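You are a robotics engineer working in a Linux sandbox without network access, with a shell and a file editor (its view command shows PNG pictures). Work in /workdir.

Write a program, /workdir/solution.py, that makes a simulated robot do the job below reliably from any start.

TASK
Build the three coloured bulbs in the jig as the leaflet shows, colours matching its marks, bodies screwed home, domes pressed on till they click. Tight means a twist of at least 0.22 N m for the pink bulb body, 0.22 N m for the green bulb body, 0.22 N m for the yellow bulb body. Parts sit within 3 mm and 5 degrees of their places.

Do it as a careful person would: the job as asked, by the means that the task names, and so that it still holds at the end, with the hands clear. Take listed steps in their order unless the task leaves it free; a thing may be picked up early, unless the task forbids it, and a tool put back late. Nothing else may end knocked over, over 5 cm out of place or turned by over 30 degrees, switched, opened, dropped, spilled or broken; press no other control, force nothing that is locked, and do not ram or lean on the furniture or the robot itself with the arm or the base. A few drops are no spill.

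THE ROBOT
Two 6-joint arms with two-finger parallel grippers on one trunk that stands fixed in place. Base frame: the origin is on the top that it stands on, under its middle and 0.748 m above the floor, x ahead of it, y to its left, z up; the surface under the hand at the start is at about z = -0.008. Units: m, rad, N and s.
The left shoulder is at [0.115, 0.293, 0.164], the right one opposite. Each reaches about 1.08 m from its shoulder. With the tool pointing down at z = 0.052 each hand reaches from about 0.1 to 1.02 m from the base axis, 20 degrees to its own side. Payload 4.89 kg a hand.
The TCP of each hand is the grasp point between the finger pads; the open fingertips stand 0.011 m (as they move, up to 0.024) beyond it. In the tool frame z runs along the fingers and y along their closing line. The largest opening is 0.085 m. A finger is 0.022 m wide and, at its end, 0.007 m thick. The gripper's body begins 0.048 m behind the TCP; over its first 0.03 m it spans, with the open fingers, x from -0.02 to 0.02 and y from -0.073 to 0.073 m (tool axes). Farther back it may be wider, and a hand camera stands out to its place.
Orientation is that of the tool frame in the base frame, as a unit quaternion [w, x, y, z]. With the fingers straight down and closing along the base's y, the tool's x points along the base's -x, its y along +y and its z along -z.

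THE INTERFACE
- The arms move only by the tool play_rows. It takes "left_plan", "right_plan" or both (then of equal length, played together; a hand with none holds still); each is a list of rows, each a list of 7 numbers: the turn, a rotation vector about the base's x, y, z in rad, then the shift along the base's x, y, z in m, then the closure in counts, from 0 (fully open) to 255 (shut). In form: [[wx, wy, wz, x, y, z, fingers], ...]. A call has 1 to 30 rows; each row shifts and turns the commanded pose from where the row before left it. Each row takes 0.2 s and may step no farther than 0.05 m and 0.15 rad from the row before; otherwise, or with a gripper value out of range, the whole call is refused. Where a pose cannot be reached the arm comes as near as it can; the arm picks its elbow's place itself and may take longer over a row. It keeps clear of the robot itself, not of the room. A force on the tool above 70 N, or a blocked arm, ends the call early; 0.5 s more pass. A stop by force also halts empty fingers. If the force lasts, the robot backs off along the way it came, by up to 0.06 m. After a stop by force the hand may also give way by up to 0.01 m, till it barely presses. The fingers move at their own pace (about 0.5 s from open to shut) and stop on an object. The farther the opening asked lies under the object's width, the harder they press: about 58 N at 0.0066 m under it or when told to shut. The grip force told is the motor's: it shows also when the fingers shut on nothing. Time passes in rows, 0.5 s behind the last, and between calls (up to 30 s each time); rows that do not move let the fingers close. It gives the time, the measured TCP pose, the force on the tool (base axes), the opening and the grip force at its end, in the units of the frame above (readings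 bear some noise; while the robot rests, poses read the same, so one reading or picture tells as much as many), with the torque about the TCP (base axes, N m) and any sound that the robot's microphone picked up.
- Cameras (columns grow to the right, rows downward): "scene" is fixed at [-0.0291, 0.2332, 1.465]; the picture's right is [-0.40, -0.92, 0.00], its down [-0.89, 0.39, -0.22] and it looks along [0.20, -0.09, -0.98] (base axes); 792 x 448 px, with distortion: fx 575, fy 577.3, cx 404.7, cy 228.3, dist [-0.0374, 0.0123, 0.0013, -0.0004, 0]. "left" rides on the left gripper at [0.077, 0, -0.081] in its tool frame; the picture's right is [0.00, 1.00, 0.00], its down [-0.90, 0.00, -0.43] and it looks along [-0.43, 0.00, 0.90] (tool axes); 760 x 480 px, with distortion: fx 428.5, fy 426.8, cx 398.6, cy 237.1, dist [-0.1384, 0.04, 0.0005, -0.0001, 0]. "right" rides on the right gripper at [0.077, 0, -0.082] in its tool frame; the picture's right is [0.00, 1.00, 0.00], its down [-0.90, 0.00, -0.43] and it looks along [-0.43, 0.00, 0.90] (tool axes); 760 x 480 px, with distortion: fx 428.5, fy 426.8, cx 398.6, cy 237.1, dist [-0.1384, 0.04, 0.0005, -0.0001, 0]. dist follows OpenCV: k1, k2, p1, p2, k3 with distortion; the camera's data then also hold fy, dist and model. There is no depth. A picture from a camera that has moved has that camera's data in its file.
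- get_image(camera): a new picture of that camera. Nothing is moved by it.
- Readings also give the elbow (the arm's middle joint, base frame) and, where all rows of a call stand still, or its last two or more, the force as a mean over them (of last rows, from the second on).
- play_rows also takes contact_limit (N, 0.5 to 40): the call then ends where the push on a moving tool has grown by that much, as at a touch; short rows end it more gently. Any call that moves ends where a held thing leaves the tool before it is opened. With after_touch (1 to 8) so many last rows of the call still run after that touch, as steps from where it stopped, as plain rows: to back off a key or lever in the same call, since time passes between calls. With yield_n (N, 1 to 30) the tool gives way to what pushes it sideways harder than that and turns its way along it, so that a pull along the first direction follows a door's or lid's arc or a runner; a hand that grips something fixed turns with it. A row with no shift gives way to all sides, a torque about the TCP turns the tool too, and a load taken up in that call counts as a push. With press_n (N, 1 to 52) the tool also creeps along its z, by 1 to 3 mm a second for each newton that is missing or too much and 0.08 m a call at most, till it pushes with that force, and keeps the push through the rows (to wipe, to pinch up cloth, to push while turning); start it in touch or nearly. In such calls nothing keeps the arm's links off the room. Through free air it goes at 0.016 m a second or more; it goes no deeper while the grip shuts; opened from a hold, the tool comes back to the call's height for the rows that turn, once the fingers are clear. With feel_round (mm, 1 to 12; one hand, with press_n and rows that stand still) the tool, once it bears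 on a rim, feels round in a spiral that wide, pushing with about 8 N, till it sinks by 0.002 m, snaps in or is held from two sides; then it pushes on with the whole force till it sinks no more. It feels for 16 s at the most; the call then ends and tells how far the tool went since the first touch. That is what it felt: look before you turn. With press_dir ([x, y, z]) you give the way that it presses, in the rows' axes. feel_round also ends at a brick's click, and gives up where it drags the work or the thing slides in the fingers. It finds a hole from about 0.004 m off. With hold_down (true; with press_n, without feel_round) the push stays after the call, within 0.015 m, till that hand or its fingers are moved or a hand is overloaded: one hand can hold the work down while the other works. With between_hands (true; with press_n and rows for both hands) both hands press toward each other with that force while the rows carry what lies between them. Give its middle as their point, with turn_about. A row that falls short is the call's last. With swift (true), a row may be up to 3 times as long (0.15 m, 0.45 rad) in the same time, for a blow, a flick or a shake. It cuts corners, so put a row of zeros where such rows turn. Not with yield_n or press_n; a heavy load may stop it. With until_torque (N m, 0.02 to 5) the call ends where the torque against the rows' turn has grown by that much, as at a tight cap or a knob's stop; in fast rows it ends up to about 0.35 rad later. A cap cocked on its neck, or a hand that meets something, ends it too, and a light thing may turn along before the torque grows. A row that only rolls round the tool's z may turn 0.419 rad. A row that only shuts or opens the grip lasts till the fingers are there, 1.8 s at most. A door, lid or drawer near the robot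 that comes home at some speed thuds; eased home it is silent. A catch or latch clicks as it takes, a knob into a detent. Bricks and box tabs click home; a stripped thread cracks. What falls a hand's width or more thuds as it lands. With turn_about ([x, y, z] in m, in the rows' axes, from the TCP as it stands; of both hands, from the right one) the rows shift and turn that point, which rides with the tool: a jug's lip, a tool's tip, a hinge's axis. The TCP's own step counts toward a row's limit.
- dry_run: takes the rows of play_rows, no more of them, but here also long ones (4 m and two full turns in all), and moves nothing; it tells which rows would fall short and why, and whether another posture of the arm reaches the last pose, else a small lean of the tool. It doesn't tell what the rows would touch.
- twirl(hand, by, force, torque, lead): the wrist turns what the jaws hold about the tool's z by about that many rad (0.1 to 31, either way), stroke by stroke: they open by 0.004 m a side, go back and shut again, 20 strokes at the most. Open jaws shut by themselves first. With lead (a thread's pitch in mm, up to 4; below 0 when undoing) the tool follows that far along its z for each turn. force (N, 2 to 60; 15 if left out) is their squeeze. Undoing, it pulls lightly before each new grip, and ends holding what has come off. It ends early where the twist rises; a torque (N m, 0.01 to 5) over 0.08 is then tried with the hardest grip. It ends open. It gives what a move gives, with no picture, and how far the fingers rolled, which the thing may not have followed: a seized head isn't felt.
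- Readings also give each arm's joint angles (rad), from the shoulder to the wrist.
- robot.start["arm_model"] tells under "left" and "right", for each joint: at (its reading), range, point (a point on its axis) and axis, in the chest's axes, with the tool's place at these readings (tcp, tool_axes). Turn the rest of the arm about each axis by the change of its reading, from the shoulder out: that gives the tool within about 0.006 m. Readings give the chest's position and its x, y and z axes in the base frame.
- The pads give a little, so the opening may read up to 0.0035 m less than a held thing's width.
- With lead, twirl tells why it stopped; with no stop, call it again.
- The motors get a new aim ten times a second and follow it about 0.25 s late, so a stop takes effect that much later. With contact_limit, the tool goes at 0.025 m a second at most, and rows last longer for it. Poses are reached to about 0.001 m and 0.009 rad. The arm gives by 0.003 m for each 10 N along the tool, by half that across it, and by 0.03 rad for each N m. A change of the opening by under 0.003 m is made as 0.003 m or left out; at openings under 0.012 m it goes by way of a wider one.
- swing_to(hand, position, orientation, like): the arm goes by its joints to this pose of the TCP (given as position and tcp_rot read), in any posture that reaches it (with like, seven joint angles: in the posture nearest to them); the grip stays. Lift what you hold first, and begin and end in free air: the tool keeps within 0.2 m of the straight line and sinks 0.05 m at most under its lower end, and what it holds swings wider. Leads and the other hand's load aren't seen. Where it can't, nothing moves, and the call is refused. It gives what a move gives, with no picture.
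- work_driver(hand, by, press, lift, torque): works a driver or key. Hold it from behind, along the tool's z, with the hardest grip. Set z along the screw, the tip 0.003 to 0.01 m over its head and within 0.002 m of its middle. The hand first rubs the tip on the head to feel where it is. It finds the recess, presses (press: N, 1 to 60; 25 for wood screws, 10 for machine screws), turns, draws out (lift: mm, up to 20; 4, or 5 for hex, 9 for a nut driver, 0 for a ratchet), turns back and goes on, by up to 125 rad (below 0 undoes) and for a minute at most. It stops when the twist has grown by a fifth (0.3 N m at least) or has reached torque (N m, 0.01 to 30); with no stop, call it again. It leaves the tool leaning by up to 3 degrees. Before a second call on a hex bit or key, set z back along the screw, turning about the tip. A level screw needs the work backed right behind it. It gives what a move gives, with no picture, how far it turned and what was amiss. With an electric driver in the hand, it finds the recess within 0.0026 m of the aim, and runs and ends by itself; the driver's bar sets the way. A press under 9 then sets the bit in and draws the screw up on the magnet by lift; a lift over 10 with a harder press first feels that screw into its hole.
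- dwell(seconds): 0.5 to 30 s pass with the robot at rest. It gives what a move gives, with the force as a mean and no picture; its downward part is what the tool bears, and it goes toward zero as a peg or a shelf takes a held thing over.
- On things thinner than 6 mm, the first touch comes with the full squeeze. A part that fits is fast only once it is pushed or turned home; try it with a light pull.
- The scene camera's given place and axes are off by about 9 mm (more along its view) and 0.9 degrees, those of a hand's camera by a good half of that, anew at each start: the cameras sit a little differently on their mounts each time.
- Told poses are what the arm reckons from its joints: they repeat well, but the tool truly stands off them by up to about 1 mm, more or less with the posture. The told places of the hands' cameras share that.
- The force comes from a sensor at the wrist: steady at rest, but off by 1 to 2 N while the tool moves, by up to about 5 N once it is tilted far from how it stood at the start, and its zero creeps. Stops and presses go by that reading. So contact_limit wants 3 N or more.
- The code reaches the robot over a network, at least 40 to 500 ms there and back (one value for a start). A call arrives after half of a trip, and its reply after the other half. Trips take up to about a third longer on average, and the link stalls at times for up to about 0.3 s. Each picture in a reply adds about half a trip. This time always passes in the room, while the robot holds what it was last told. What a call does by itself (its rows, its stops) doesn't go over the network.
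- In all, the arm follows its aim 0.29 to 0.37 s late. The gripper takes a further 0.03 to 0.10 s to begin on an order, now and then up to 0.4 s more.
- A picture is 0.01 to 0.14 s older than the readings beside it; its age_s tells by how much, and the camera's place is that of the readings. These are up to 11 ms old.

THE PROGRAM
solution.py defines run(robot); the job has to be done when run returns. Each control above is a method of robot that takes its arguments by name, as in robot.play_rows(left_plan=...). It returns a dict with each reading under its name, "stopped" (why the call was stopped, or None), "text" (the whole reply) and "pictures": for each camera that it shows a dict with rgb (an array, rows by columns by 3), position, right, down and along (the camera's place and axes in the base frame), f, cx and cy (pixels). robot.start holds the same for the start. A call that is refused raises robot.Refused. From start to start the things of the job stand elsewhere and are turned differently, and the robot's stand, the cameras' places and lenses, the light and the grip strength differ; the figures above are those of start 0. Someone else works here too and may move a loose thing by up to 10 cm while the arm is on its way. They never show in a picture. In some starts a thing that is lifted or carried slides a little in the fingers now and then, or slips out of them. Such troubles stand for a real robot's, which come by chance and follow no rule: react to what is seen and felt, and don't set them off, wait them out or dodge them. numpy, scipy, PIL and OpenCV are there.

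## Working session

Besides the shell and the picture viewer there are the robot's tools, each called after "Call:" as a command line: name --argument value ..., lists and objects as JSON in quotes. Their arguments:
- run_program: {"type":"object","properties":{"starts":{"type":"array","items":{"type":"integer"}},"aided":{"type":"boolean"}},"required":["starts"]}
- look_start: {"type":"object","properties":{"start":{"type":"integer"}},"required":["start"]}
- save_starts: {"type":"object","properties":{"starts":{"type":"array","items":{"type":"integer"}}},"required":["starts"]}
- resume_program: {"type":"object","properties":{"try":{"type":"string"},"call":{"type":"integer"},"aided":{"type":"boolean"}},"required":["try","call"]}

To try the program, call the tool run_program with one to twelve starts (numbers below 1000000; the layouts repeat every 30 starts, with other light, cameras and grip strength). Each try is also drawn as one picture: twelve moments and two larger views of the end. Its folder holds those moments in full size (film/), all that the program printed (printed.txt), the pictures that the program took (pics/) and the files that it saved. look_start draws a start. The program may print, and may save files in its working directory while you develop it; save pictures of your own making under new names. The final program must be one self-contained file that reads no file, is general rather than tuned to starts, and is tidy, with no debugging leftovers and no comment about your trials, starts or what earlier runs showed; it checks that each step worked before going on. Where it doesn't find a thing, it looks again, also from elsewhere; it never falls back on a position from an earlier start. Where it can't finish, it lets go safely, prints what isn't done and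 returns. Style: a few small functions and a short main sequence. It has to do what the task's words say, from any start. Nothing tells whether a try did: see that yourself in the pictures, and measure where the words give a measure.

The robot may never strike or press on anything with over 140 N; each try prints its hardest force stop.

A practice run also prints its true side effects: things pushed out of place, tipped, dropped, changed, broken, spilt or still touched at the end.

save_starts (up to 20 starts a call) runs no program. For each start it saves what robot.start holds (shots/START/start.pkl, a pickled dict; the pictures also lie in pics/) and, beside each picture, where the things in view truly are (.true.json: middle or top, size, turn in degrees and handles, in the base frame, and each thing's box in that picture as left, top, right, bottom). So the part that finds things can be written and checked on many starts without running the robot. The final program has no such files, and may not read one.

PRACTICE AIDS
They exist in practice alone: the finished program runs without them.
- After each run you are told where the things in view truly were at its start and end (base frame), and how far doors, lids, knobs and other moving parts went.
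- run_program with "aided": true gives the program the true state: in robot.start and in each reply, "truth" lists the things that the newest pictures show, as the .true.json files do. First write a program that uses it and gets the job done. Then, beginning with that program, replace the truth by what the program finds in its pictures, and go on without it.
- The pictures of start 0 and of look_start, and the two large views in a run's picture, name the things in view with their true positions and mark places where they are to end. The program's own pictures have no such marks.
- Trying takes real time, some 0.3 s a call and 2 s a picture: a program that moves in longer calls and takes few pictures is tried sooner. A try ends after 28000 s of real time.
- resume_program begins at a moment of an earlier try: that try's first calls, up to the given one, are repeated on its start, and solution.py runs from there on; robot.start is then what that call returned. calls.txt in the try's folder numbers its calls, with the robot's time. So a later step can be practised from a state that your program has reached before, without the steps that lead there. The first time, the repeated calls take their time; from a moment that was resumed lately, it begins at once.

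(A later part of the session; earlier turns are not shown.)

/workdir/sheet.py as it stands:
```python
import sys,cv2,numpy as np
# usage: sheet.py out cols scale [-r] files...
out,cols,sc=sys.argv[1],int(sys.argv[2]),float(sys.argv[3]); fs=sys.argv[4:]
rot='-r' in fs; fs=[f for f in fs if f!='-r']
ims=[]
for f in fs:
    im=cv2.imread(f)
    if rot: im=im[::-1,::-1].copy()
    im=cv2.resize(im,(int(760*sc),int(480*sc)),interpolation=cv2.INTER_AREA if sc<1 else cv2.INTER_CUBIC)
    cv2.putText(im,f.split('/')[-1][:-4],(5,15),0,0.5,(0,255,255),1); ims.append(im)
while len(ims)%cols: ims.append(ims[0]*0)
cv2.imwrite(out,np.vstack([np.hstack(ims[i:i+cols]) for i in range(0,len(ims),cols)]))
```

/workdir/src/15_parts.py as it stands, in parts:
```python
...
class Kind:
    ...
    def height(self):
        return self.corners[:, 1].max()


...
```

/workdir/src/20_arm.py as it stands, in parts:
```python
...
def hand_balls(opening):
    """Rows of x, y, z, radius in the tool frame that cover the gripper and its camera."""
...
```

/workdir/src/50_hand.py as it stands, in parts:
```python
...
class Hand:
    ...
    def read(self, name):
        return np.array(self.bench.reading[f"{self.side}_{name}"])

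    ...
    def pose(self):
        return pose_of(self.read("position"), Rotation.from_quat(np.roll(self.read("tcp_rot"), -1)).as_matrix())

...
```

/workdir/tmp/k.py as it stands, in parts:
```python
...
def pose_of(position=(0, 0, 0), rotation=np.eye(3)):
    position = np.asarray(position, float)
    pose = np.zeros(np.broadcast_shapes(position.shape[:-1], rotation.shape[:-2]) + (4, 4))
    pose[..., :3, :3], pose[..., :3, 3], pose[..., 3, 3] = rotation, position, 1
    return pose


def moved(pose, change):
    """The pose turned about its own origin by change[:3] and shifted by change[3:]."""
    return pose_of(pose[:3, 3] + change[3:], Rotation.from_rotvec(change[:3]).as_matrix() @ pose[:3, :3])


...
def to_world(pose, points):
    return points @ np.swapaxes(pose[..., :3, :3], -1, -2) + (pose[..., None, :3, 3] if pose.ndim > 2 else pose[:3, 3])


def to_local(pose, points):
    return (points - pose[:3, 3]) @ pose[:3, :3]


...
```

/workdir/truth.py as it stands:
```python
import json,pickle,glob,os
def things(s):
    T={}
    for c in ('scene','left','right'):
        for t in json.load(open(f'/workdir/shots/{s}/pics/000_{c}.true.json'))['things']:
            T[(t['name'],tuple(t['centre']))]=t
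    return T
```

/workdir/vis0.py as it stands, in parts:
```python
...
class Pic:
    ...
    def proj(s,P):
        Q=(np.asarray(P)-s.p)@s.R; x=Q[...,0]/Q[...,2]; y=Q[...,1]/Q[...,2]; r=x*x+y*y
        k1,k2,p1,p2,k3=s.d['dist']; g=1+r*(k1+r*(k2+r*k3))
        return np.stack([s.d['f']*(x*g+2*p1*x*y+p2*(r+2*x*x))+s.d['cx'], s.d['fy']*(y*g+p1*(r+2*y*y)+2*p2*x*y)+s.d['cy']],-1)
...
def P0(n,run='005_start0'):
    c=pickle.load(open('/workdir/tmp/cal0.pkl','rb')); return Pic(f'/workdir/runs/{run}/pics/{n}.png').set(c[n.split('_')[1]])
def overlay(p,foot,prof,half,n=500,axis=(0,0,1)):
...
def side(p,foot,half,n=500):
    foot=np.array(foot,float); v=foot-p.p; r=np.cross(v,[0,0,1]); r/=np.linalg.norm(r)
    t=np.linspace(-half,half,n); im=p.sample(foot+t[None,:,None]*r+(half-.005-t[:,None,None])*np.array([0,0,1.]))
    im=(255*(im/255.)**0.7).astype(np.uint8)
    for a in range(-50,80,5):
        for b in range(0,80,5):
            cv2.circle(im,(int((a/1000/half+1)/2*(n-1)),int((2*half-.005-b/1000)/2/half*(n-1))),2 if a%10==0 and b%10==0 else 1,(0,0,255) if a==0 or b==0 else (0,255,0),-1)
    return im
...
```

View /workdir/tmp/s.png

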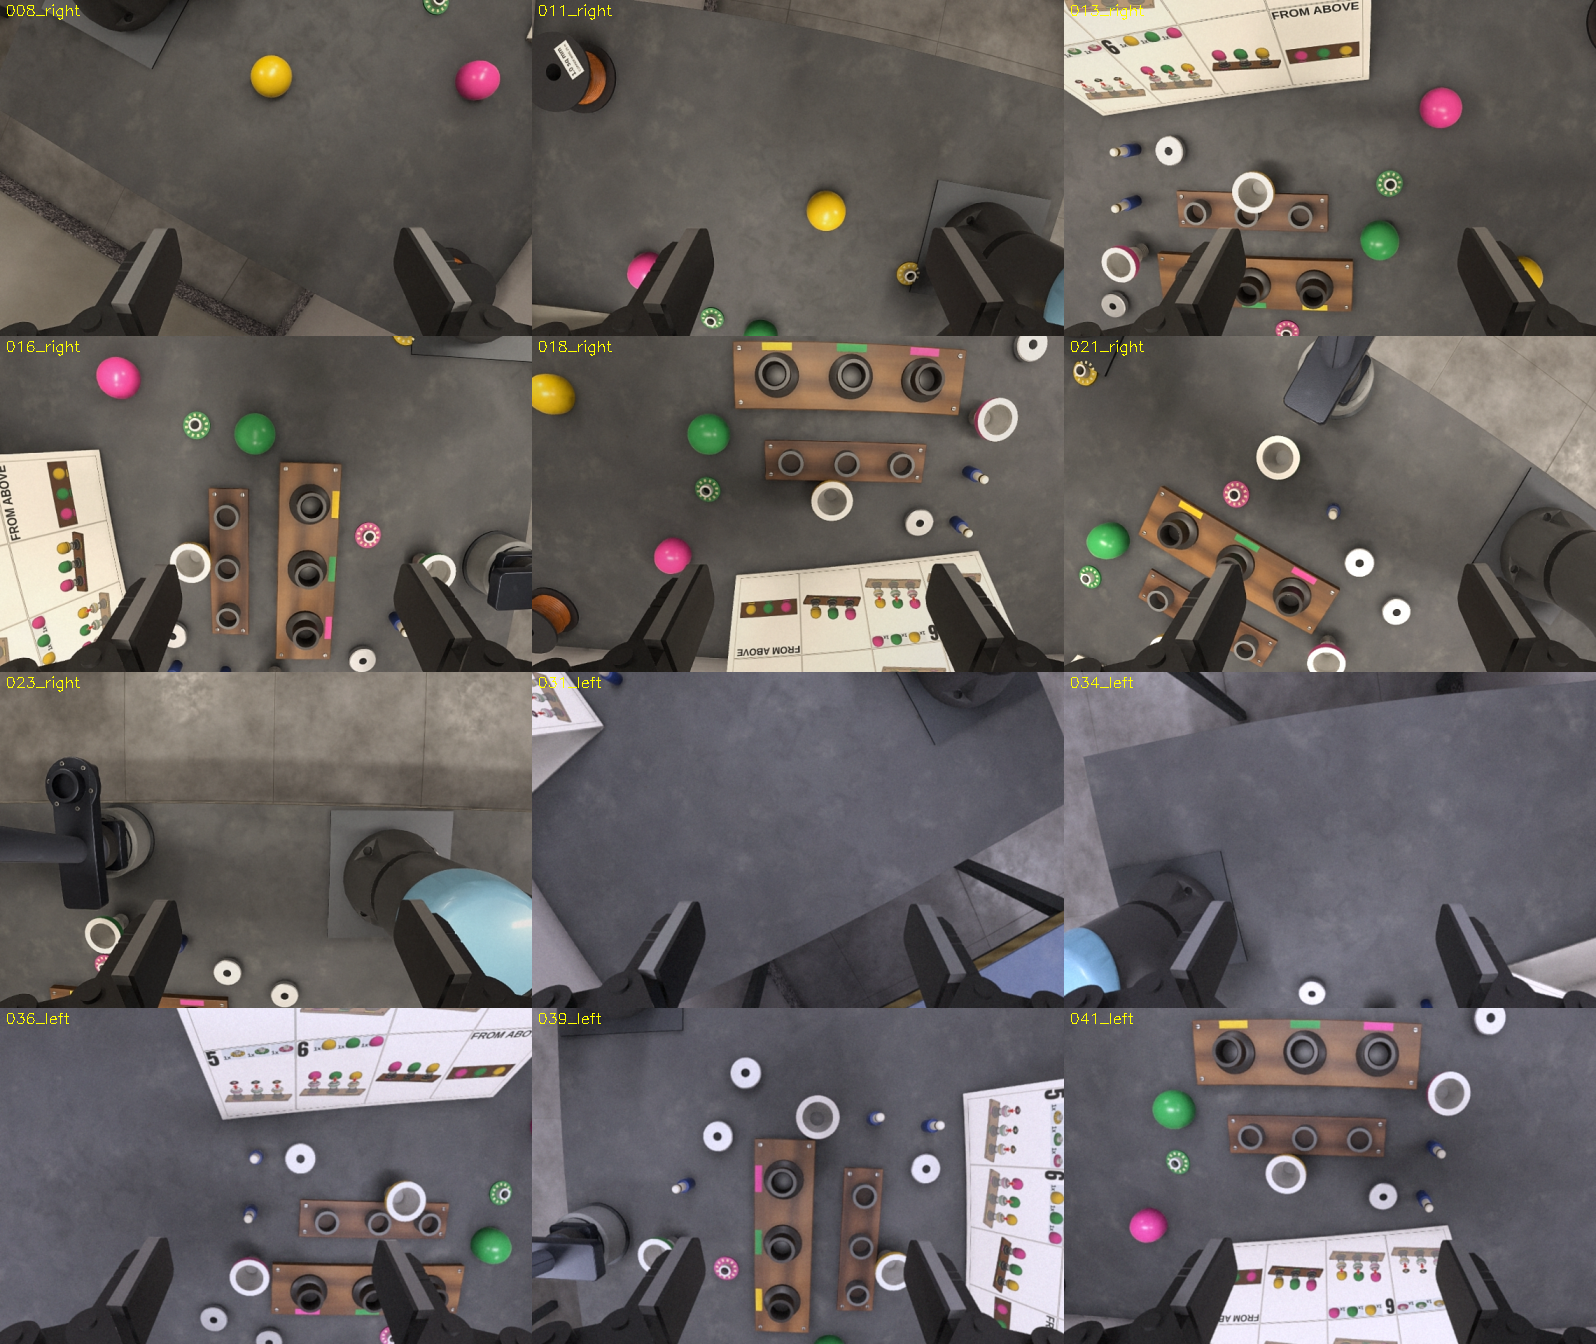

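```bash
cd /workdir && ls runs/009_start0/pics/*.png runs/007_start0/pics/*.png | tr '\n' ' '; python sheet.py tmp/s.png 4 0.55 $(ls runs/009_start0/pics/*_right.png | tail -16); python - <<'E'
from truth import *
for t in things(4).values():
    if 'body' in t['name'] or 'spool' in t['name'] or 'leaf' in t['name']: print(t)
import numpy as np
for s in range(30):
    T=list(things(s).values()); sp=[t for t in T if 'spool' in t['name']]
    P=[t for t in T if t['name'].split()[-1] in('body','driver','sink','disc','dome')]
    if sp: print(s,np.round(sp[0]['centre'][:2],2),round(min(np.linalg.norm(np.subtract(p['centre'],sp[0]['centre'])[:2]) for p in P),2),end='; ')
print({t['name'] for s in range(30) for t in things(s).values()})
E
```

```text
runs/007_start0/pics/000_left.png runs/007_start0/pics/000_right.png runs/007_start0/pics/000_scene.png runs/007_start0/pics/018_left.png runs/007_start0/pics/020_left.png runs/007_start0/pics/022_left.png runs/007_start0/pics/025_left.png runs/009_start0/pics/070_left.png runs/009_start0/pics/073_left.png runs/009_start0/pics/078_left.png runs/009_start0/pics/082_left.png runs/009_start0/pics/084_left.png runs/009_start0/pics/089_left.png runs/009_start0/pics/093_left.png runs/009_start0/pics/098_left.png runs/009_start0/pics/101_left.png runs/009_start0/pics/103_left.png runs/009_start0/pics/108_left.png runs/009_start0/pics/116_right.png runs/009_start0/pics/120_right.png runs/009_start0/pics/124_right.png runs/009_start0/pics/126_right.png runs/009_start0/pics/131_right.png runs/009_start0/pics/134_right.png runs/009_start0/pics/139_right.png runs/009_start0/pics/142_right.png runs/009_start0/pics/144_right.png runs/009_start0/pics/159_right.png {'name': 'pink bulb body', 'centre': [0.128, 0.144, 0.022], 'size': [0.056, 0.053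, 0.062], 'yaw': 106.0, 'tilt': 0, 'foot_top_z': [-0.009, 0.053]}
{'name': 'green bulb body', 'centre': [0.312, -0.082, 0.016], 'size': [0.056, 0.053, 0.062], 'yaw': -97.0, 'tilt': 59, 'foot_top_z': [-0.03, 0.062]}
{'name': 'yellow bulb body', 'centre': [0.443, -0.106, 0.022], 'size': [0.056, 0.053, 0.062], 'yaw': 18.0, 'tilt': 0, 'foot_top_z': [-0.009, 0.053], 'box': [275, -33, 363, 23]}
{'name': 'leaflet', 'centre': [0.651, 0.048, 0.124], 'size': [0.42, 0.193, 0.265], 'yaw': -97.0, 'tilt': 0, 'foot_top_z': [-0.009, 0.256], 'box': [170, 100, 803, 500]}
16 [ 0.67 -0.69] 0.39; 28 [ 0.83 -0.64] 0.43; {'pink light disc', 'yellow bulb body', 'pink bulb dome', 'yellow light disc', 'green bulb dome', 'leaflet', 'pink bulb body', 'flex spool', 'green bulb body', 'green light disc', 'yellow bulb dome', 'heat sink', 'bulb driver'}
```

View /workdir/tmp/s.png

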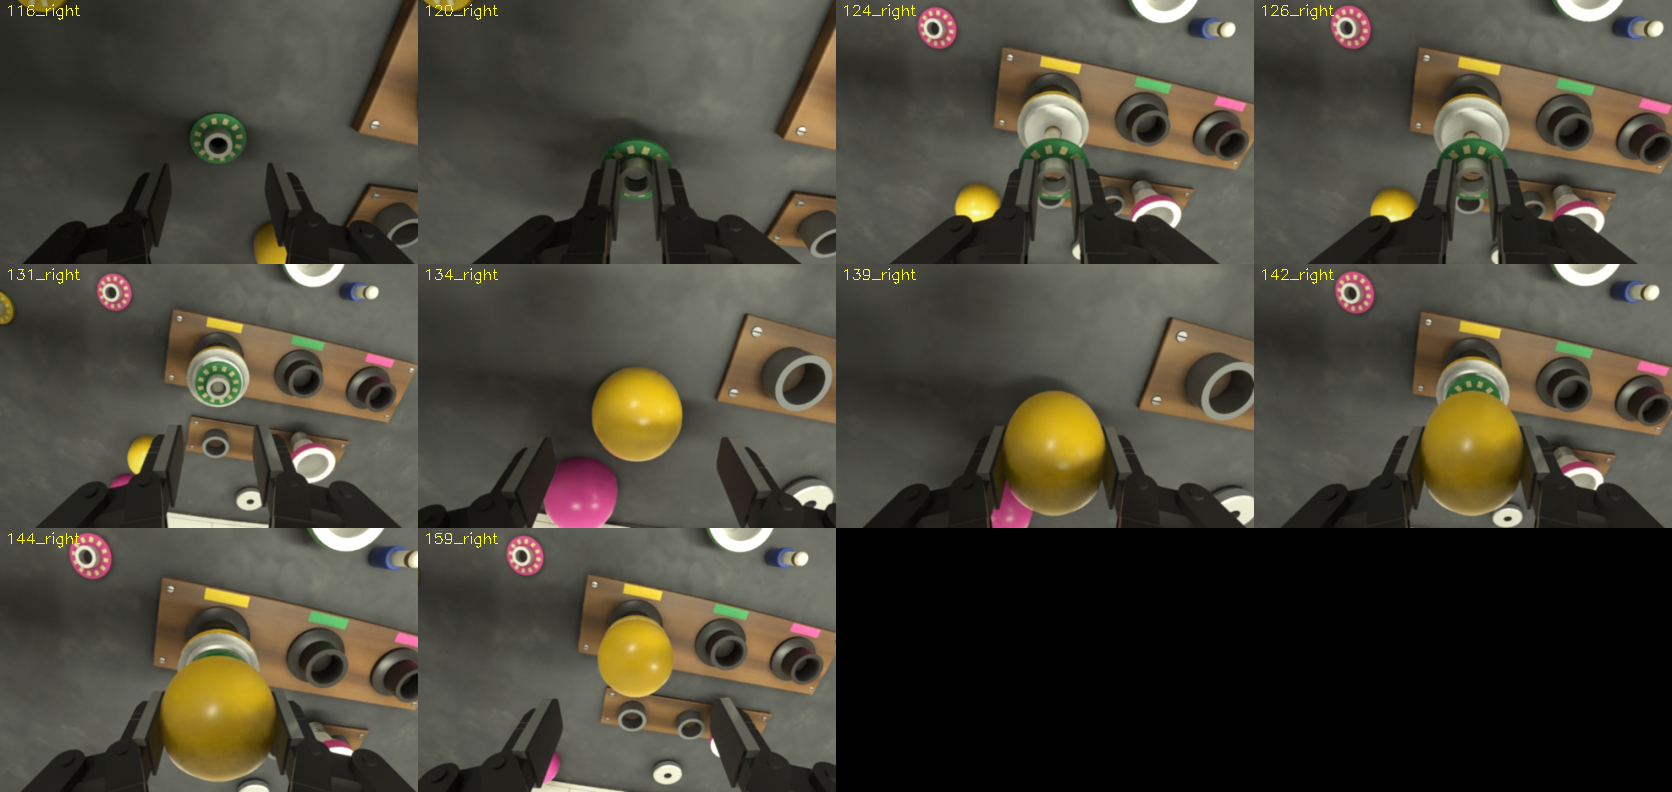

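```bash
cd /workdir && python sheet.py tmp/s.png 4 0.55 runs/007_start0/pics/0{18,20,22,25}_left.png runs/009_start0/pics/{073,078,082,089,093,098,101,108}_left.png
```

```text
(no output)
```

View /workdir/tmp/s.png

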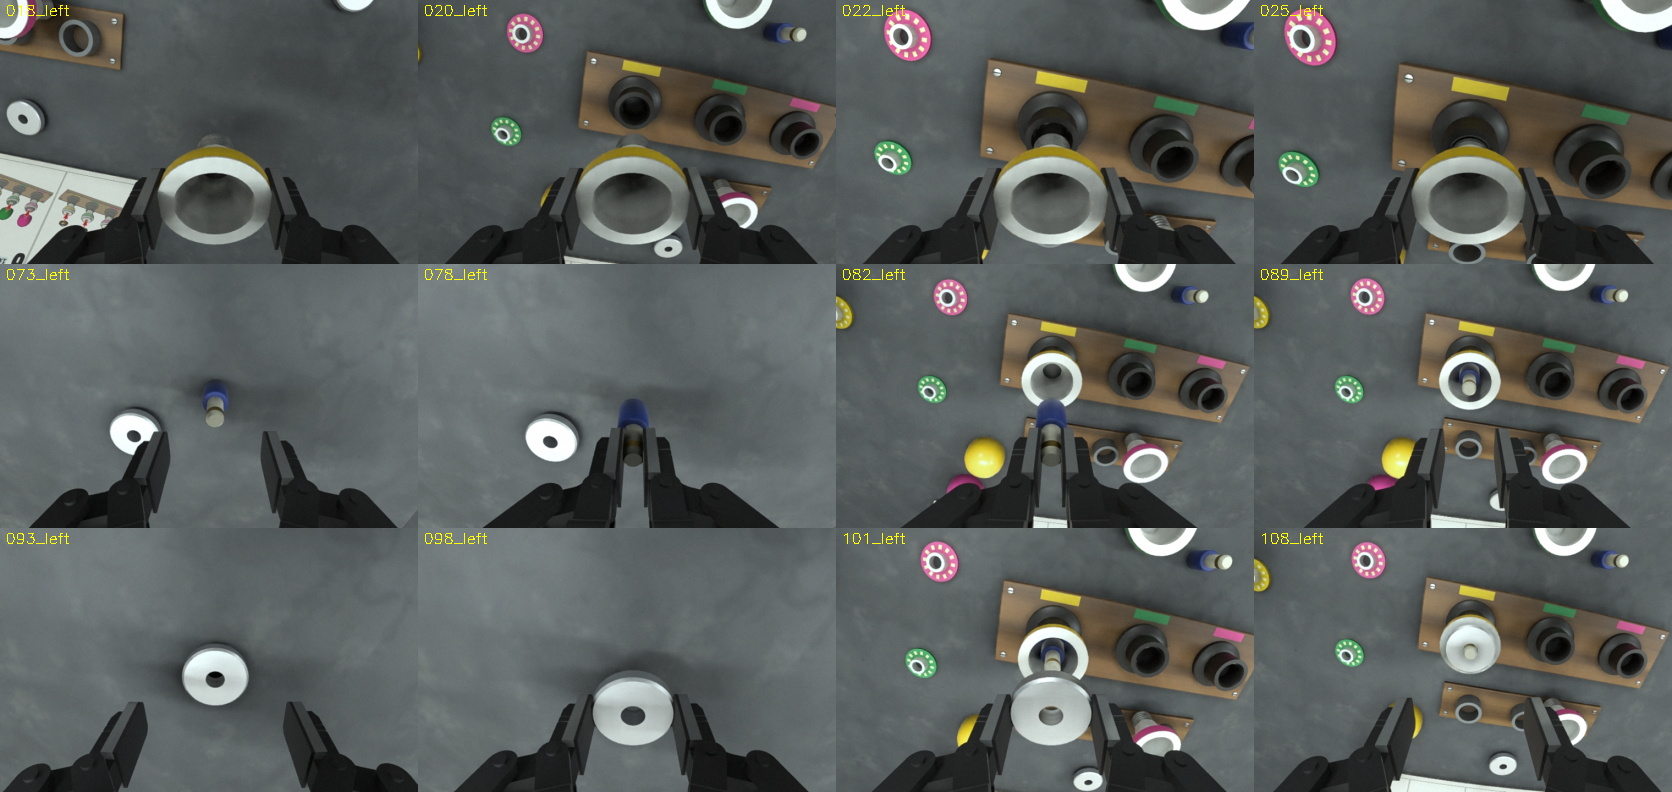

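```bash
cd /workdir && cat > src/30_view.py <<'E'
# ---------------------------------------------------------------- pictures

HUES = {"pink": (332, 21, 0.3), "green": (132, 42, 0.27), "yellow": (48, 13, 0.5), "blue": (226, 24, 0.36), "wood": (24, 24, 0.22)}
FINISHES = (*HUES, "white", "pale", "dull", "dark")


def ramp(value, middle, width):
    return np.clip((value - middle) / width + 0.5, 0, 1)


def balanced(rgb):
    """The picture scaled so that the grey table top reads 1 in each channel."""
    pixels = rgb[:300:6, ::6].reshape(-1, 3) + 1.0
    grey = np.median(pixels[np.ptp(pixels, axis=1) < 0.3 * pixels.max(1)], 0)
    for _ in range(3):
        ratio = np.log(pixels / grey)
        plain = (np.ptp(ratio, axis=1) < 0.15) & (pixels.mean(1) < 175)
        grey = np.median(pixels[plain], 0) if plain.any() else grey
    return ((rgb + 1.0) / grey).astype(np.float32)


def finish_maps(image):
    """How well each pixel fits each finish, from 0 to 1."""
    hue, saturation, value = cv2.split(cv2.cvtColor(cv2.GaussianBlur(image, (0, 0), 0.7), cv2.COLOR_RGB2HSV))
    saturation = saturation * ramp(value, 0.25, 0.3)
    maps = [ramp(abs((hue - middle + 180) % 360 - 180), span, -8) * ramp(saturation, least, 0.12) for middle, span, least in HUES.values()]
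    dull = ramp(saturation, 0.33, -0.12)
    return np.stack([*maps, dull * ramp(value, 1.35, 0.4), dull * ramp(value, 0.7, 0.4), dull, ramp(value, 1.35, -0.4)], -1)


class View:
    """A picture from a hand's camera."""

    def __init__(self, hand, picture):
        self.hand, self.lens = hand, picture
        axes = Rotation.from_matrix(np.transpose([picture["right"], picture["down"], picture["along"]])).as_matrix()
        self.told, self.tool, self.opening = pose_of(picture["position"], axes), hand.pose, hand.opening
        image = balanced(picture["rgb"])
        self.size = np.array(image.shape[1::-1])
        self.finishes = finish_maps(image).astype(np.float16)
        tones = np.log(cv2.GaussianBlur(image, (0, 0), 0.8) + 1)
        self.tones = 2 * tones - 1.3 * tones.mean(-1, keepdims=True)
        self.mount()

    def mount(self):
        """Take over what is known of the camera's true seat, and note how far it sees past the fingers."""
        self.pose = self.told @ moved(np.eye(4), self.hand.camera_error)
        self.free = np.full(self.size[::-1], np.inf, np.float32)
        balls = hand_balls(self.opening)[:-9]
        centres = to_world(self.tool, balls[:, :3])
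        depths = to_local(self.pose, centres)[:, 2]
        for i in np.argsort(-depths):
            radius = int(self.lens["f"] * (balls[i, 3] + 0.001) / depths[i])
            cv2.circle(self.free, self.project(centres[i]).astype(int).tolist(), radius, depths[i] - balls[i, 3], -1)

    def project(self, points, pose=None):
        local = to_local(self.pose if pose is None else pose, points)
        flat = local[..., :2] / np.maximum(local[..., 2:], 0.01)
        k1, k2, p1, p2, _ = self.lens["dist"]
        square = np.minimum(flat[..., :1] ** 2 + flat[..., 1:] ** 2, 4)
        bent = flat * (1 + square * (k1 + k2 * square) + 2 * (flat @ [[p2], [p1]])) + square * [p2, p1]
        return bent * [self.lens["f"], self.lens["fy"]] + [self.lens["cx"], self.lens["cy"]]

    def locate(self, points):
        """Row and column of each point, and whether it is in sight."""
        pixels = self.project(points) + 0.5
        inside = np.clip(pixels, 3, self.size - 4)
        column, row = inside[..., 0].astype(int), inside[..., 1].astype(int)
        return row, column, (inside == pixels).all(-1) & ((points - self.pose[:3, 3]) @ self.pose[:3, 2] < self.free[row, column])

    def patches(self, finish, height):
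        """Middles of the patches with that finish, taken to lie at that height."""
        mask = (self.finishes[..., FINISHES.index(finish)] > 0.5).astype(np.uint8)
        _, _, stats, middles = cv2.connectedComponentsWithStats(mask)
        matrix = np.array([[self.lens["f"], 0, self.lens["cx"]], [0, self.lens["fy"], self.lens["cy"]], [0, 0, 1]])
        flat = cv2.undistortPoints(np.nan_to_num(middles)[:, None], matrix, np.array(self.lens["dist"], float))[:, 0]
        rays = np.c_[flat, np.ones(len(flat))] @ self.pose[:3, :3].T
        depths = (height - self.pose[2, 3]) / np.minimum(rays[:, 2], -0.1)
        areas = stats[:, 4] * (depths / self.lens["f"]) ** 2
        return (self.pose[:3, 3] + depths[:, None] * rays)[(areas > 7e-5) & (areas < 0.006) & (stats[:, 4] > 25)]


E
cat > lab.py <<'E'
"""offline helper: loads src pieces and saved pictures"""
import glob,json,sys,time,pickle,os
exec(''.join(open(f).read() for f in sorted(glob.glob('/workdir/src/*.py'))))
np.set_printoptions(precision=4,suppress=True,linewidth=170)
_CAM=pose_of([0.077,0,-0.0813],Rotation.from_matrix(np.array([[0,1,0],[-.9027,0,-.4302],[-.4302,0,.9027]]).T).as_matrix())
class H:
    def __init__(s,side): s.side=side; s.camera_error=np.zeros(6)
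def load(f,hand,opening=0.085):
    d=json.load(open(f[:-4]+'.json')); d['rgb']=cv2.imread(f)[...,::-1].copy()
    R=Rotation.from_matrix(np.transpose([d['right'],d['down'],d['along']])).as_matrix()
    hand.pose=pose_of(d['position'],R)@np.linalg.inv(_CAM); hand.opening=opening
    v=View(hand,d); v.f=f; return v
def pics(run,side='*'): return [f for f in sorted(glob.glob(f'/workdir/runs/{run}/pics/*_{side}.png'),key=lambda f:int(f.split('/')[-1].split('_')[0])) if '/000_' not in f and 'scene' not in f]
def tile(ims,cols,out='/workdir/tmp/s.png'):
    ims=list(ims)
    while len(ims)%cols: ims.append(ims[0]*0)
    cv2.imwrite(out,np.vstack([np.hstack(ims[i:i+cols]) for i in range(0,len(ims),cols)]))
def classes(v):
    C=np.array([(180,50,255),(0,200,0),(0,230,255),(255,60,0),(20,60,110),(255,255,255)],float)
    im=np.clip(v.finishes[...,:6].astype(float)@C,0,255).astype(np.uint8)
    im=np.maximum(im,v.lens['rgb'][...,::-1]//3); m=(v.free<1).astype(np.uint8)
    im[cv2.dilate(m,np.ones((3,3)))>m]=(0,0,255); return im
E
python - <<'E'
from lab import *
ims=[]
for r,i in (('012_start1',2),('012_start2',3),('012_start3',11),('012_start5',4),('012_start7',9),('012_start8',5),('012_start8',10),('012_start2',9)):
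    t=time.time(); v=load(pics(r)[i],H('x')); ims.append(cv2.resize(classes(v),None,fx=.55,fy=.55,interpolation=cv2.INTER_AREA))
print(time.time()-t)
for f,o in (('009_start0/pics/078_left',.012),('009_start0/pics/101_left',.0456),('009_start0/pics/124_right',.019),('007_start0/pics/020_left',.055)):
    v=load(f'runs/{f}.png',H('x'),o); ims.append(cv2.resize(classes(v),None,fx=.55,fy=.55,interpolation=cv2.INTER_AREA))
tile(ims,4)
E
```

```text
0.06571269035339355
```

View /workdir/tmp/s.png

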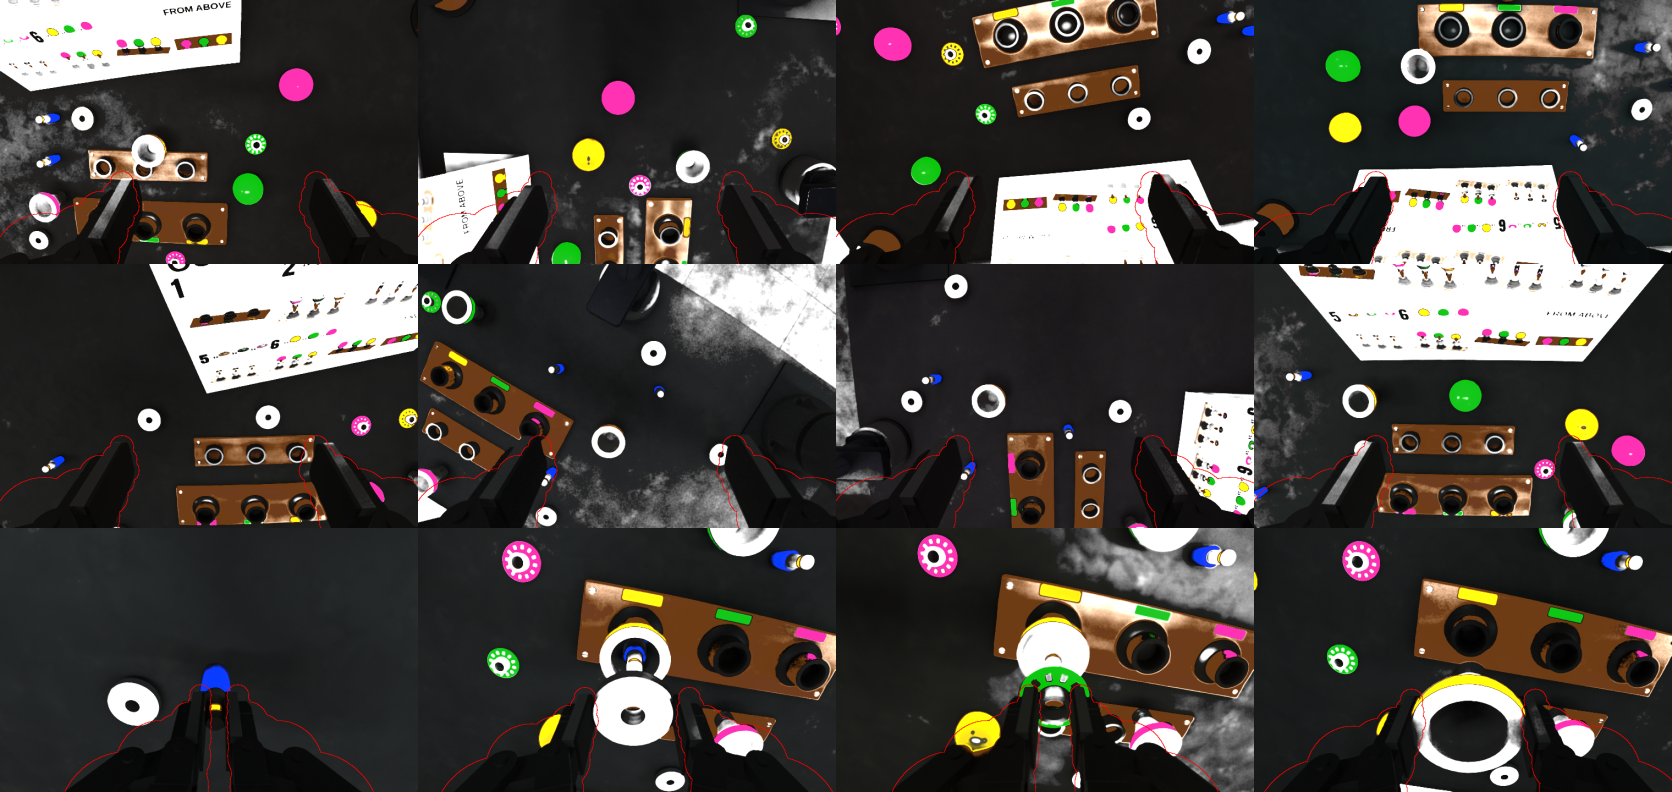

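```bash
cd /workdir && python - <<'E'
from vis0 import *
ims=[]
S=np.array([.2857,.0437,-.0076])
prof=[(30,12),(30,17),(20,17),(20,43),(15,43)]
c=[]
for f in sorted(glob.glob('runs/00[45]_start0/pics/*t.png')):
    if '000_' in f: continue
    p=P0(f.split('/')[-1][:-4],f.split('/')[1]); uv=p.proj(S+[0,0,.03]); v=p.p-S
    if 60<uv[0]<700 and 40<uv[1]<290 and v@p.R[:,2]<0: c.append((np.degrees(np.arccos(v[2]/np.linalg.norm(v))),np.linalg.norm(v),p))
c.sort(key=lambda a:-a[0]+100*a[1]); print([(round(a),round(b,2)) for a,b,_ in c[:8]])
top=[side(p,S,.04,400) for _,_,p in c[:4]]; bot=[overlay(p,S,prof,.045,400) for _,_,p in c[:4]]
cv2.imwrite('tmp/s.png',np.vstack([np.hstack(top),np.hstack(bot)]))
E
```

```text
[(75, np.float64(0.44)), (40, np.float64(0.29)), (30, np.float64(0.29)), (28, np.float64(0.29)), (18, np.float64(0.22)), (22, np.float64(0.28)), (24, np.float64(0.31)), (15, np.float64(0.27))]
```

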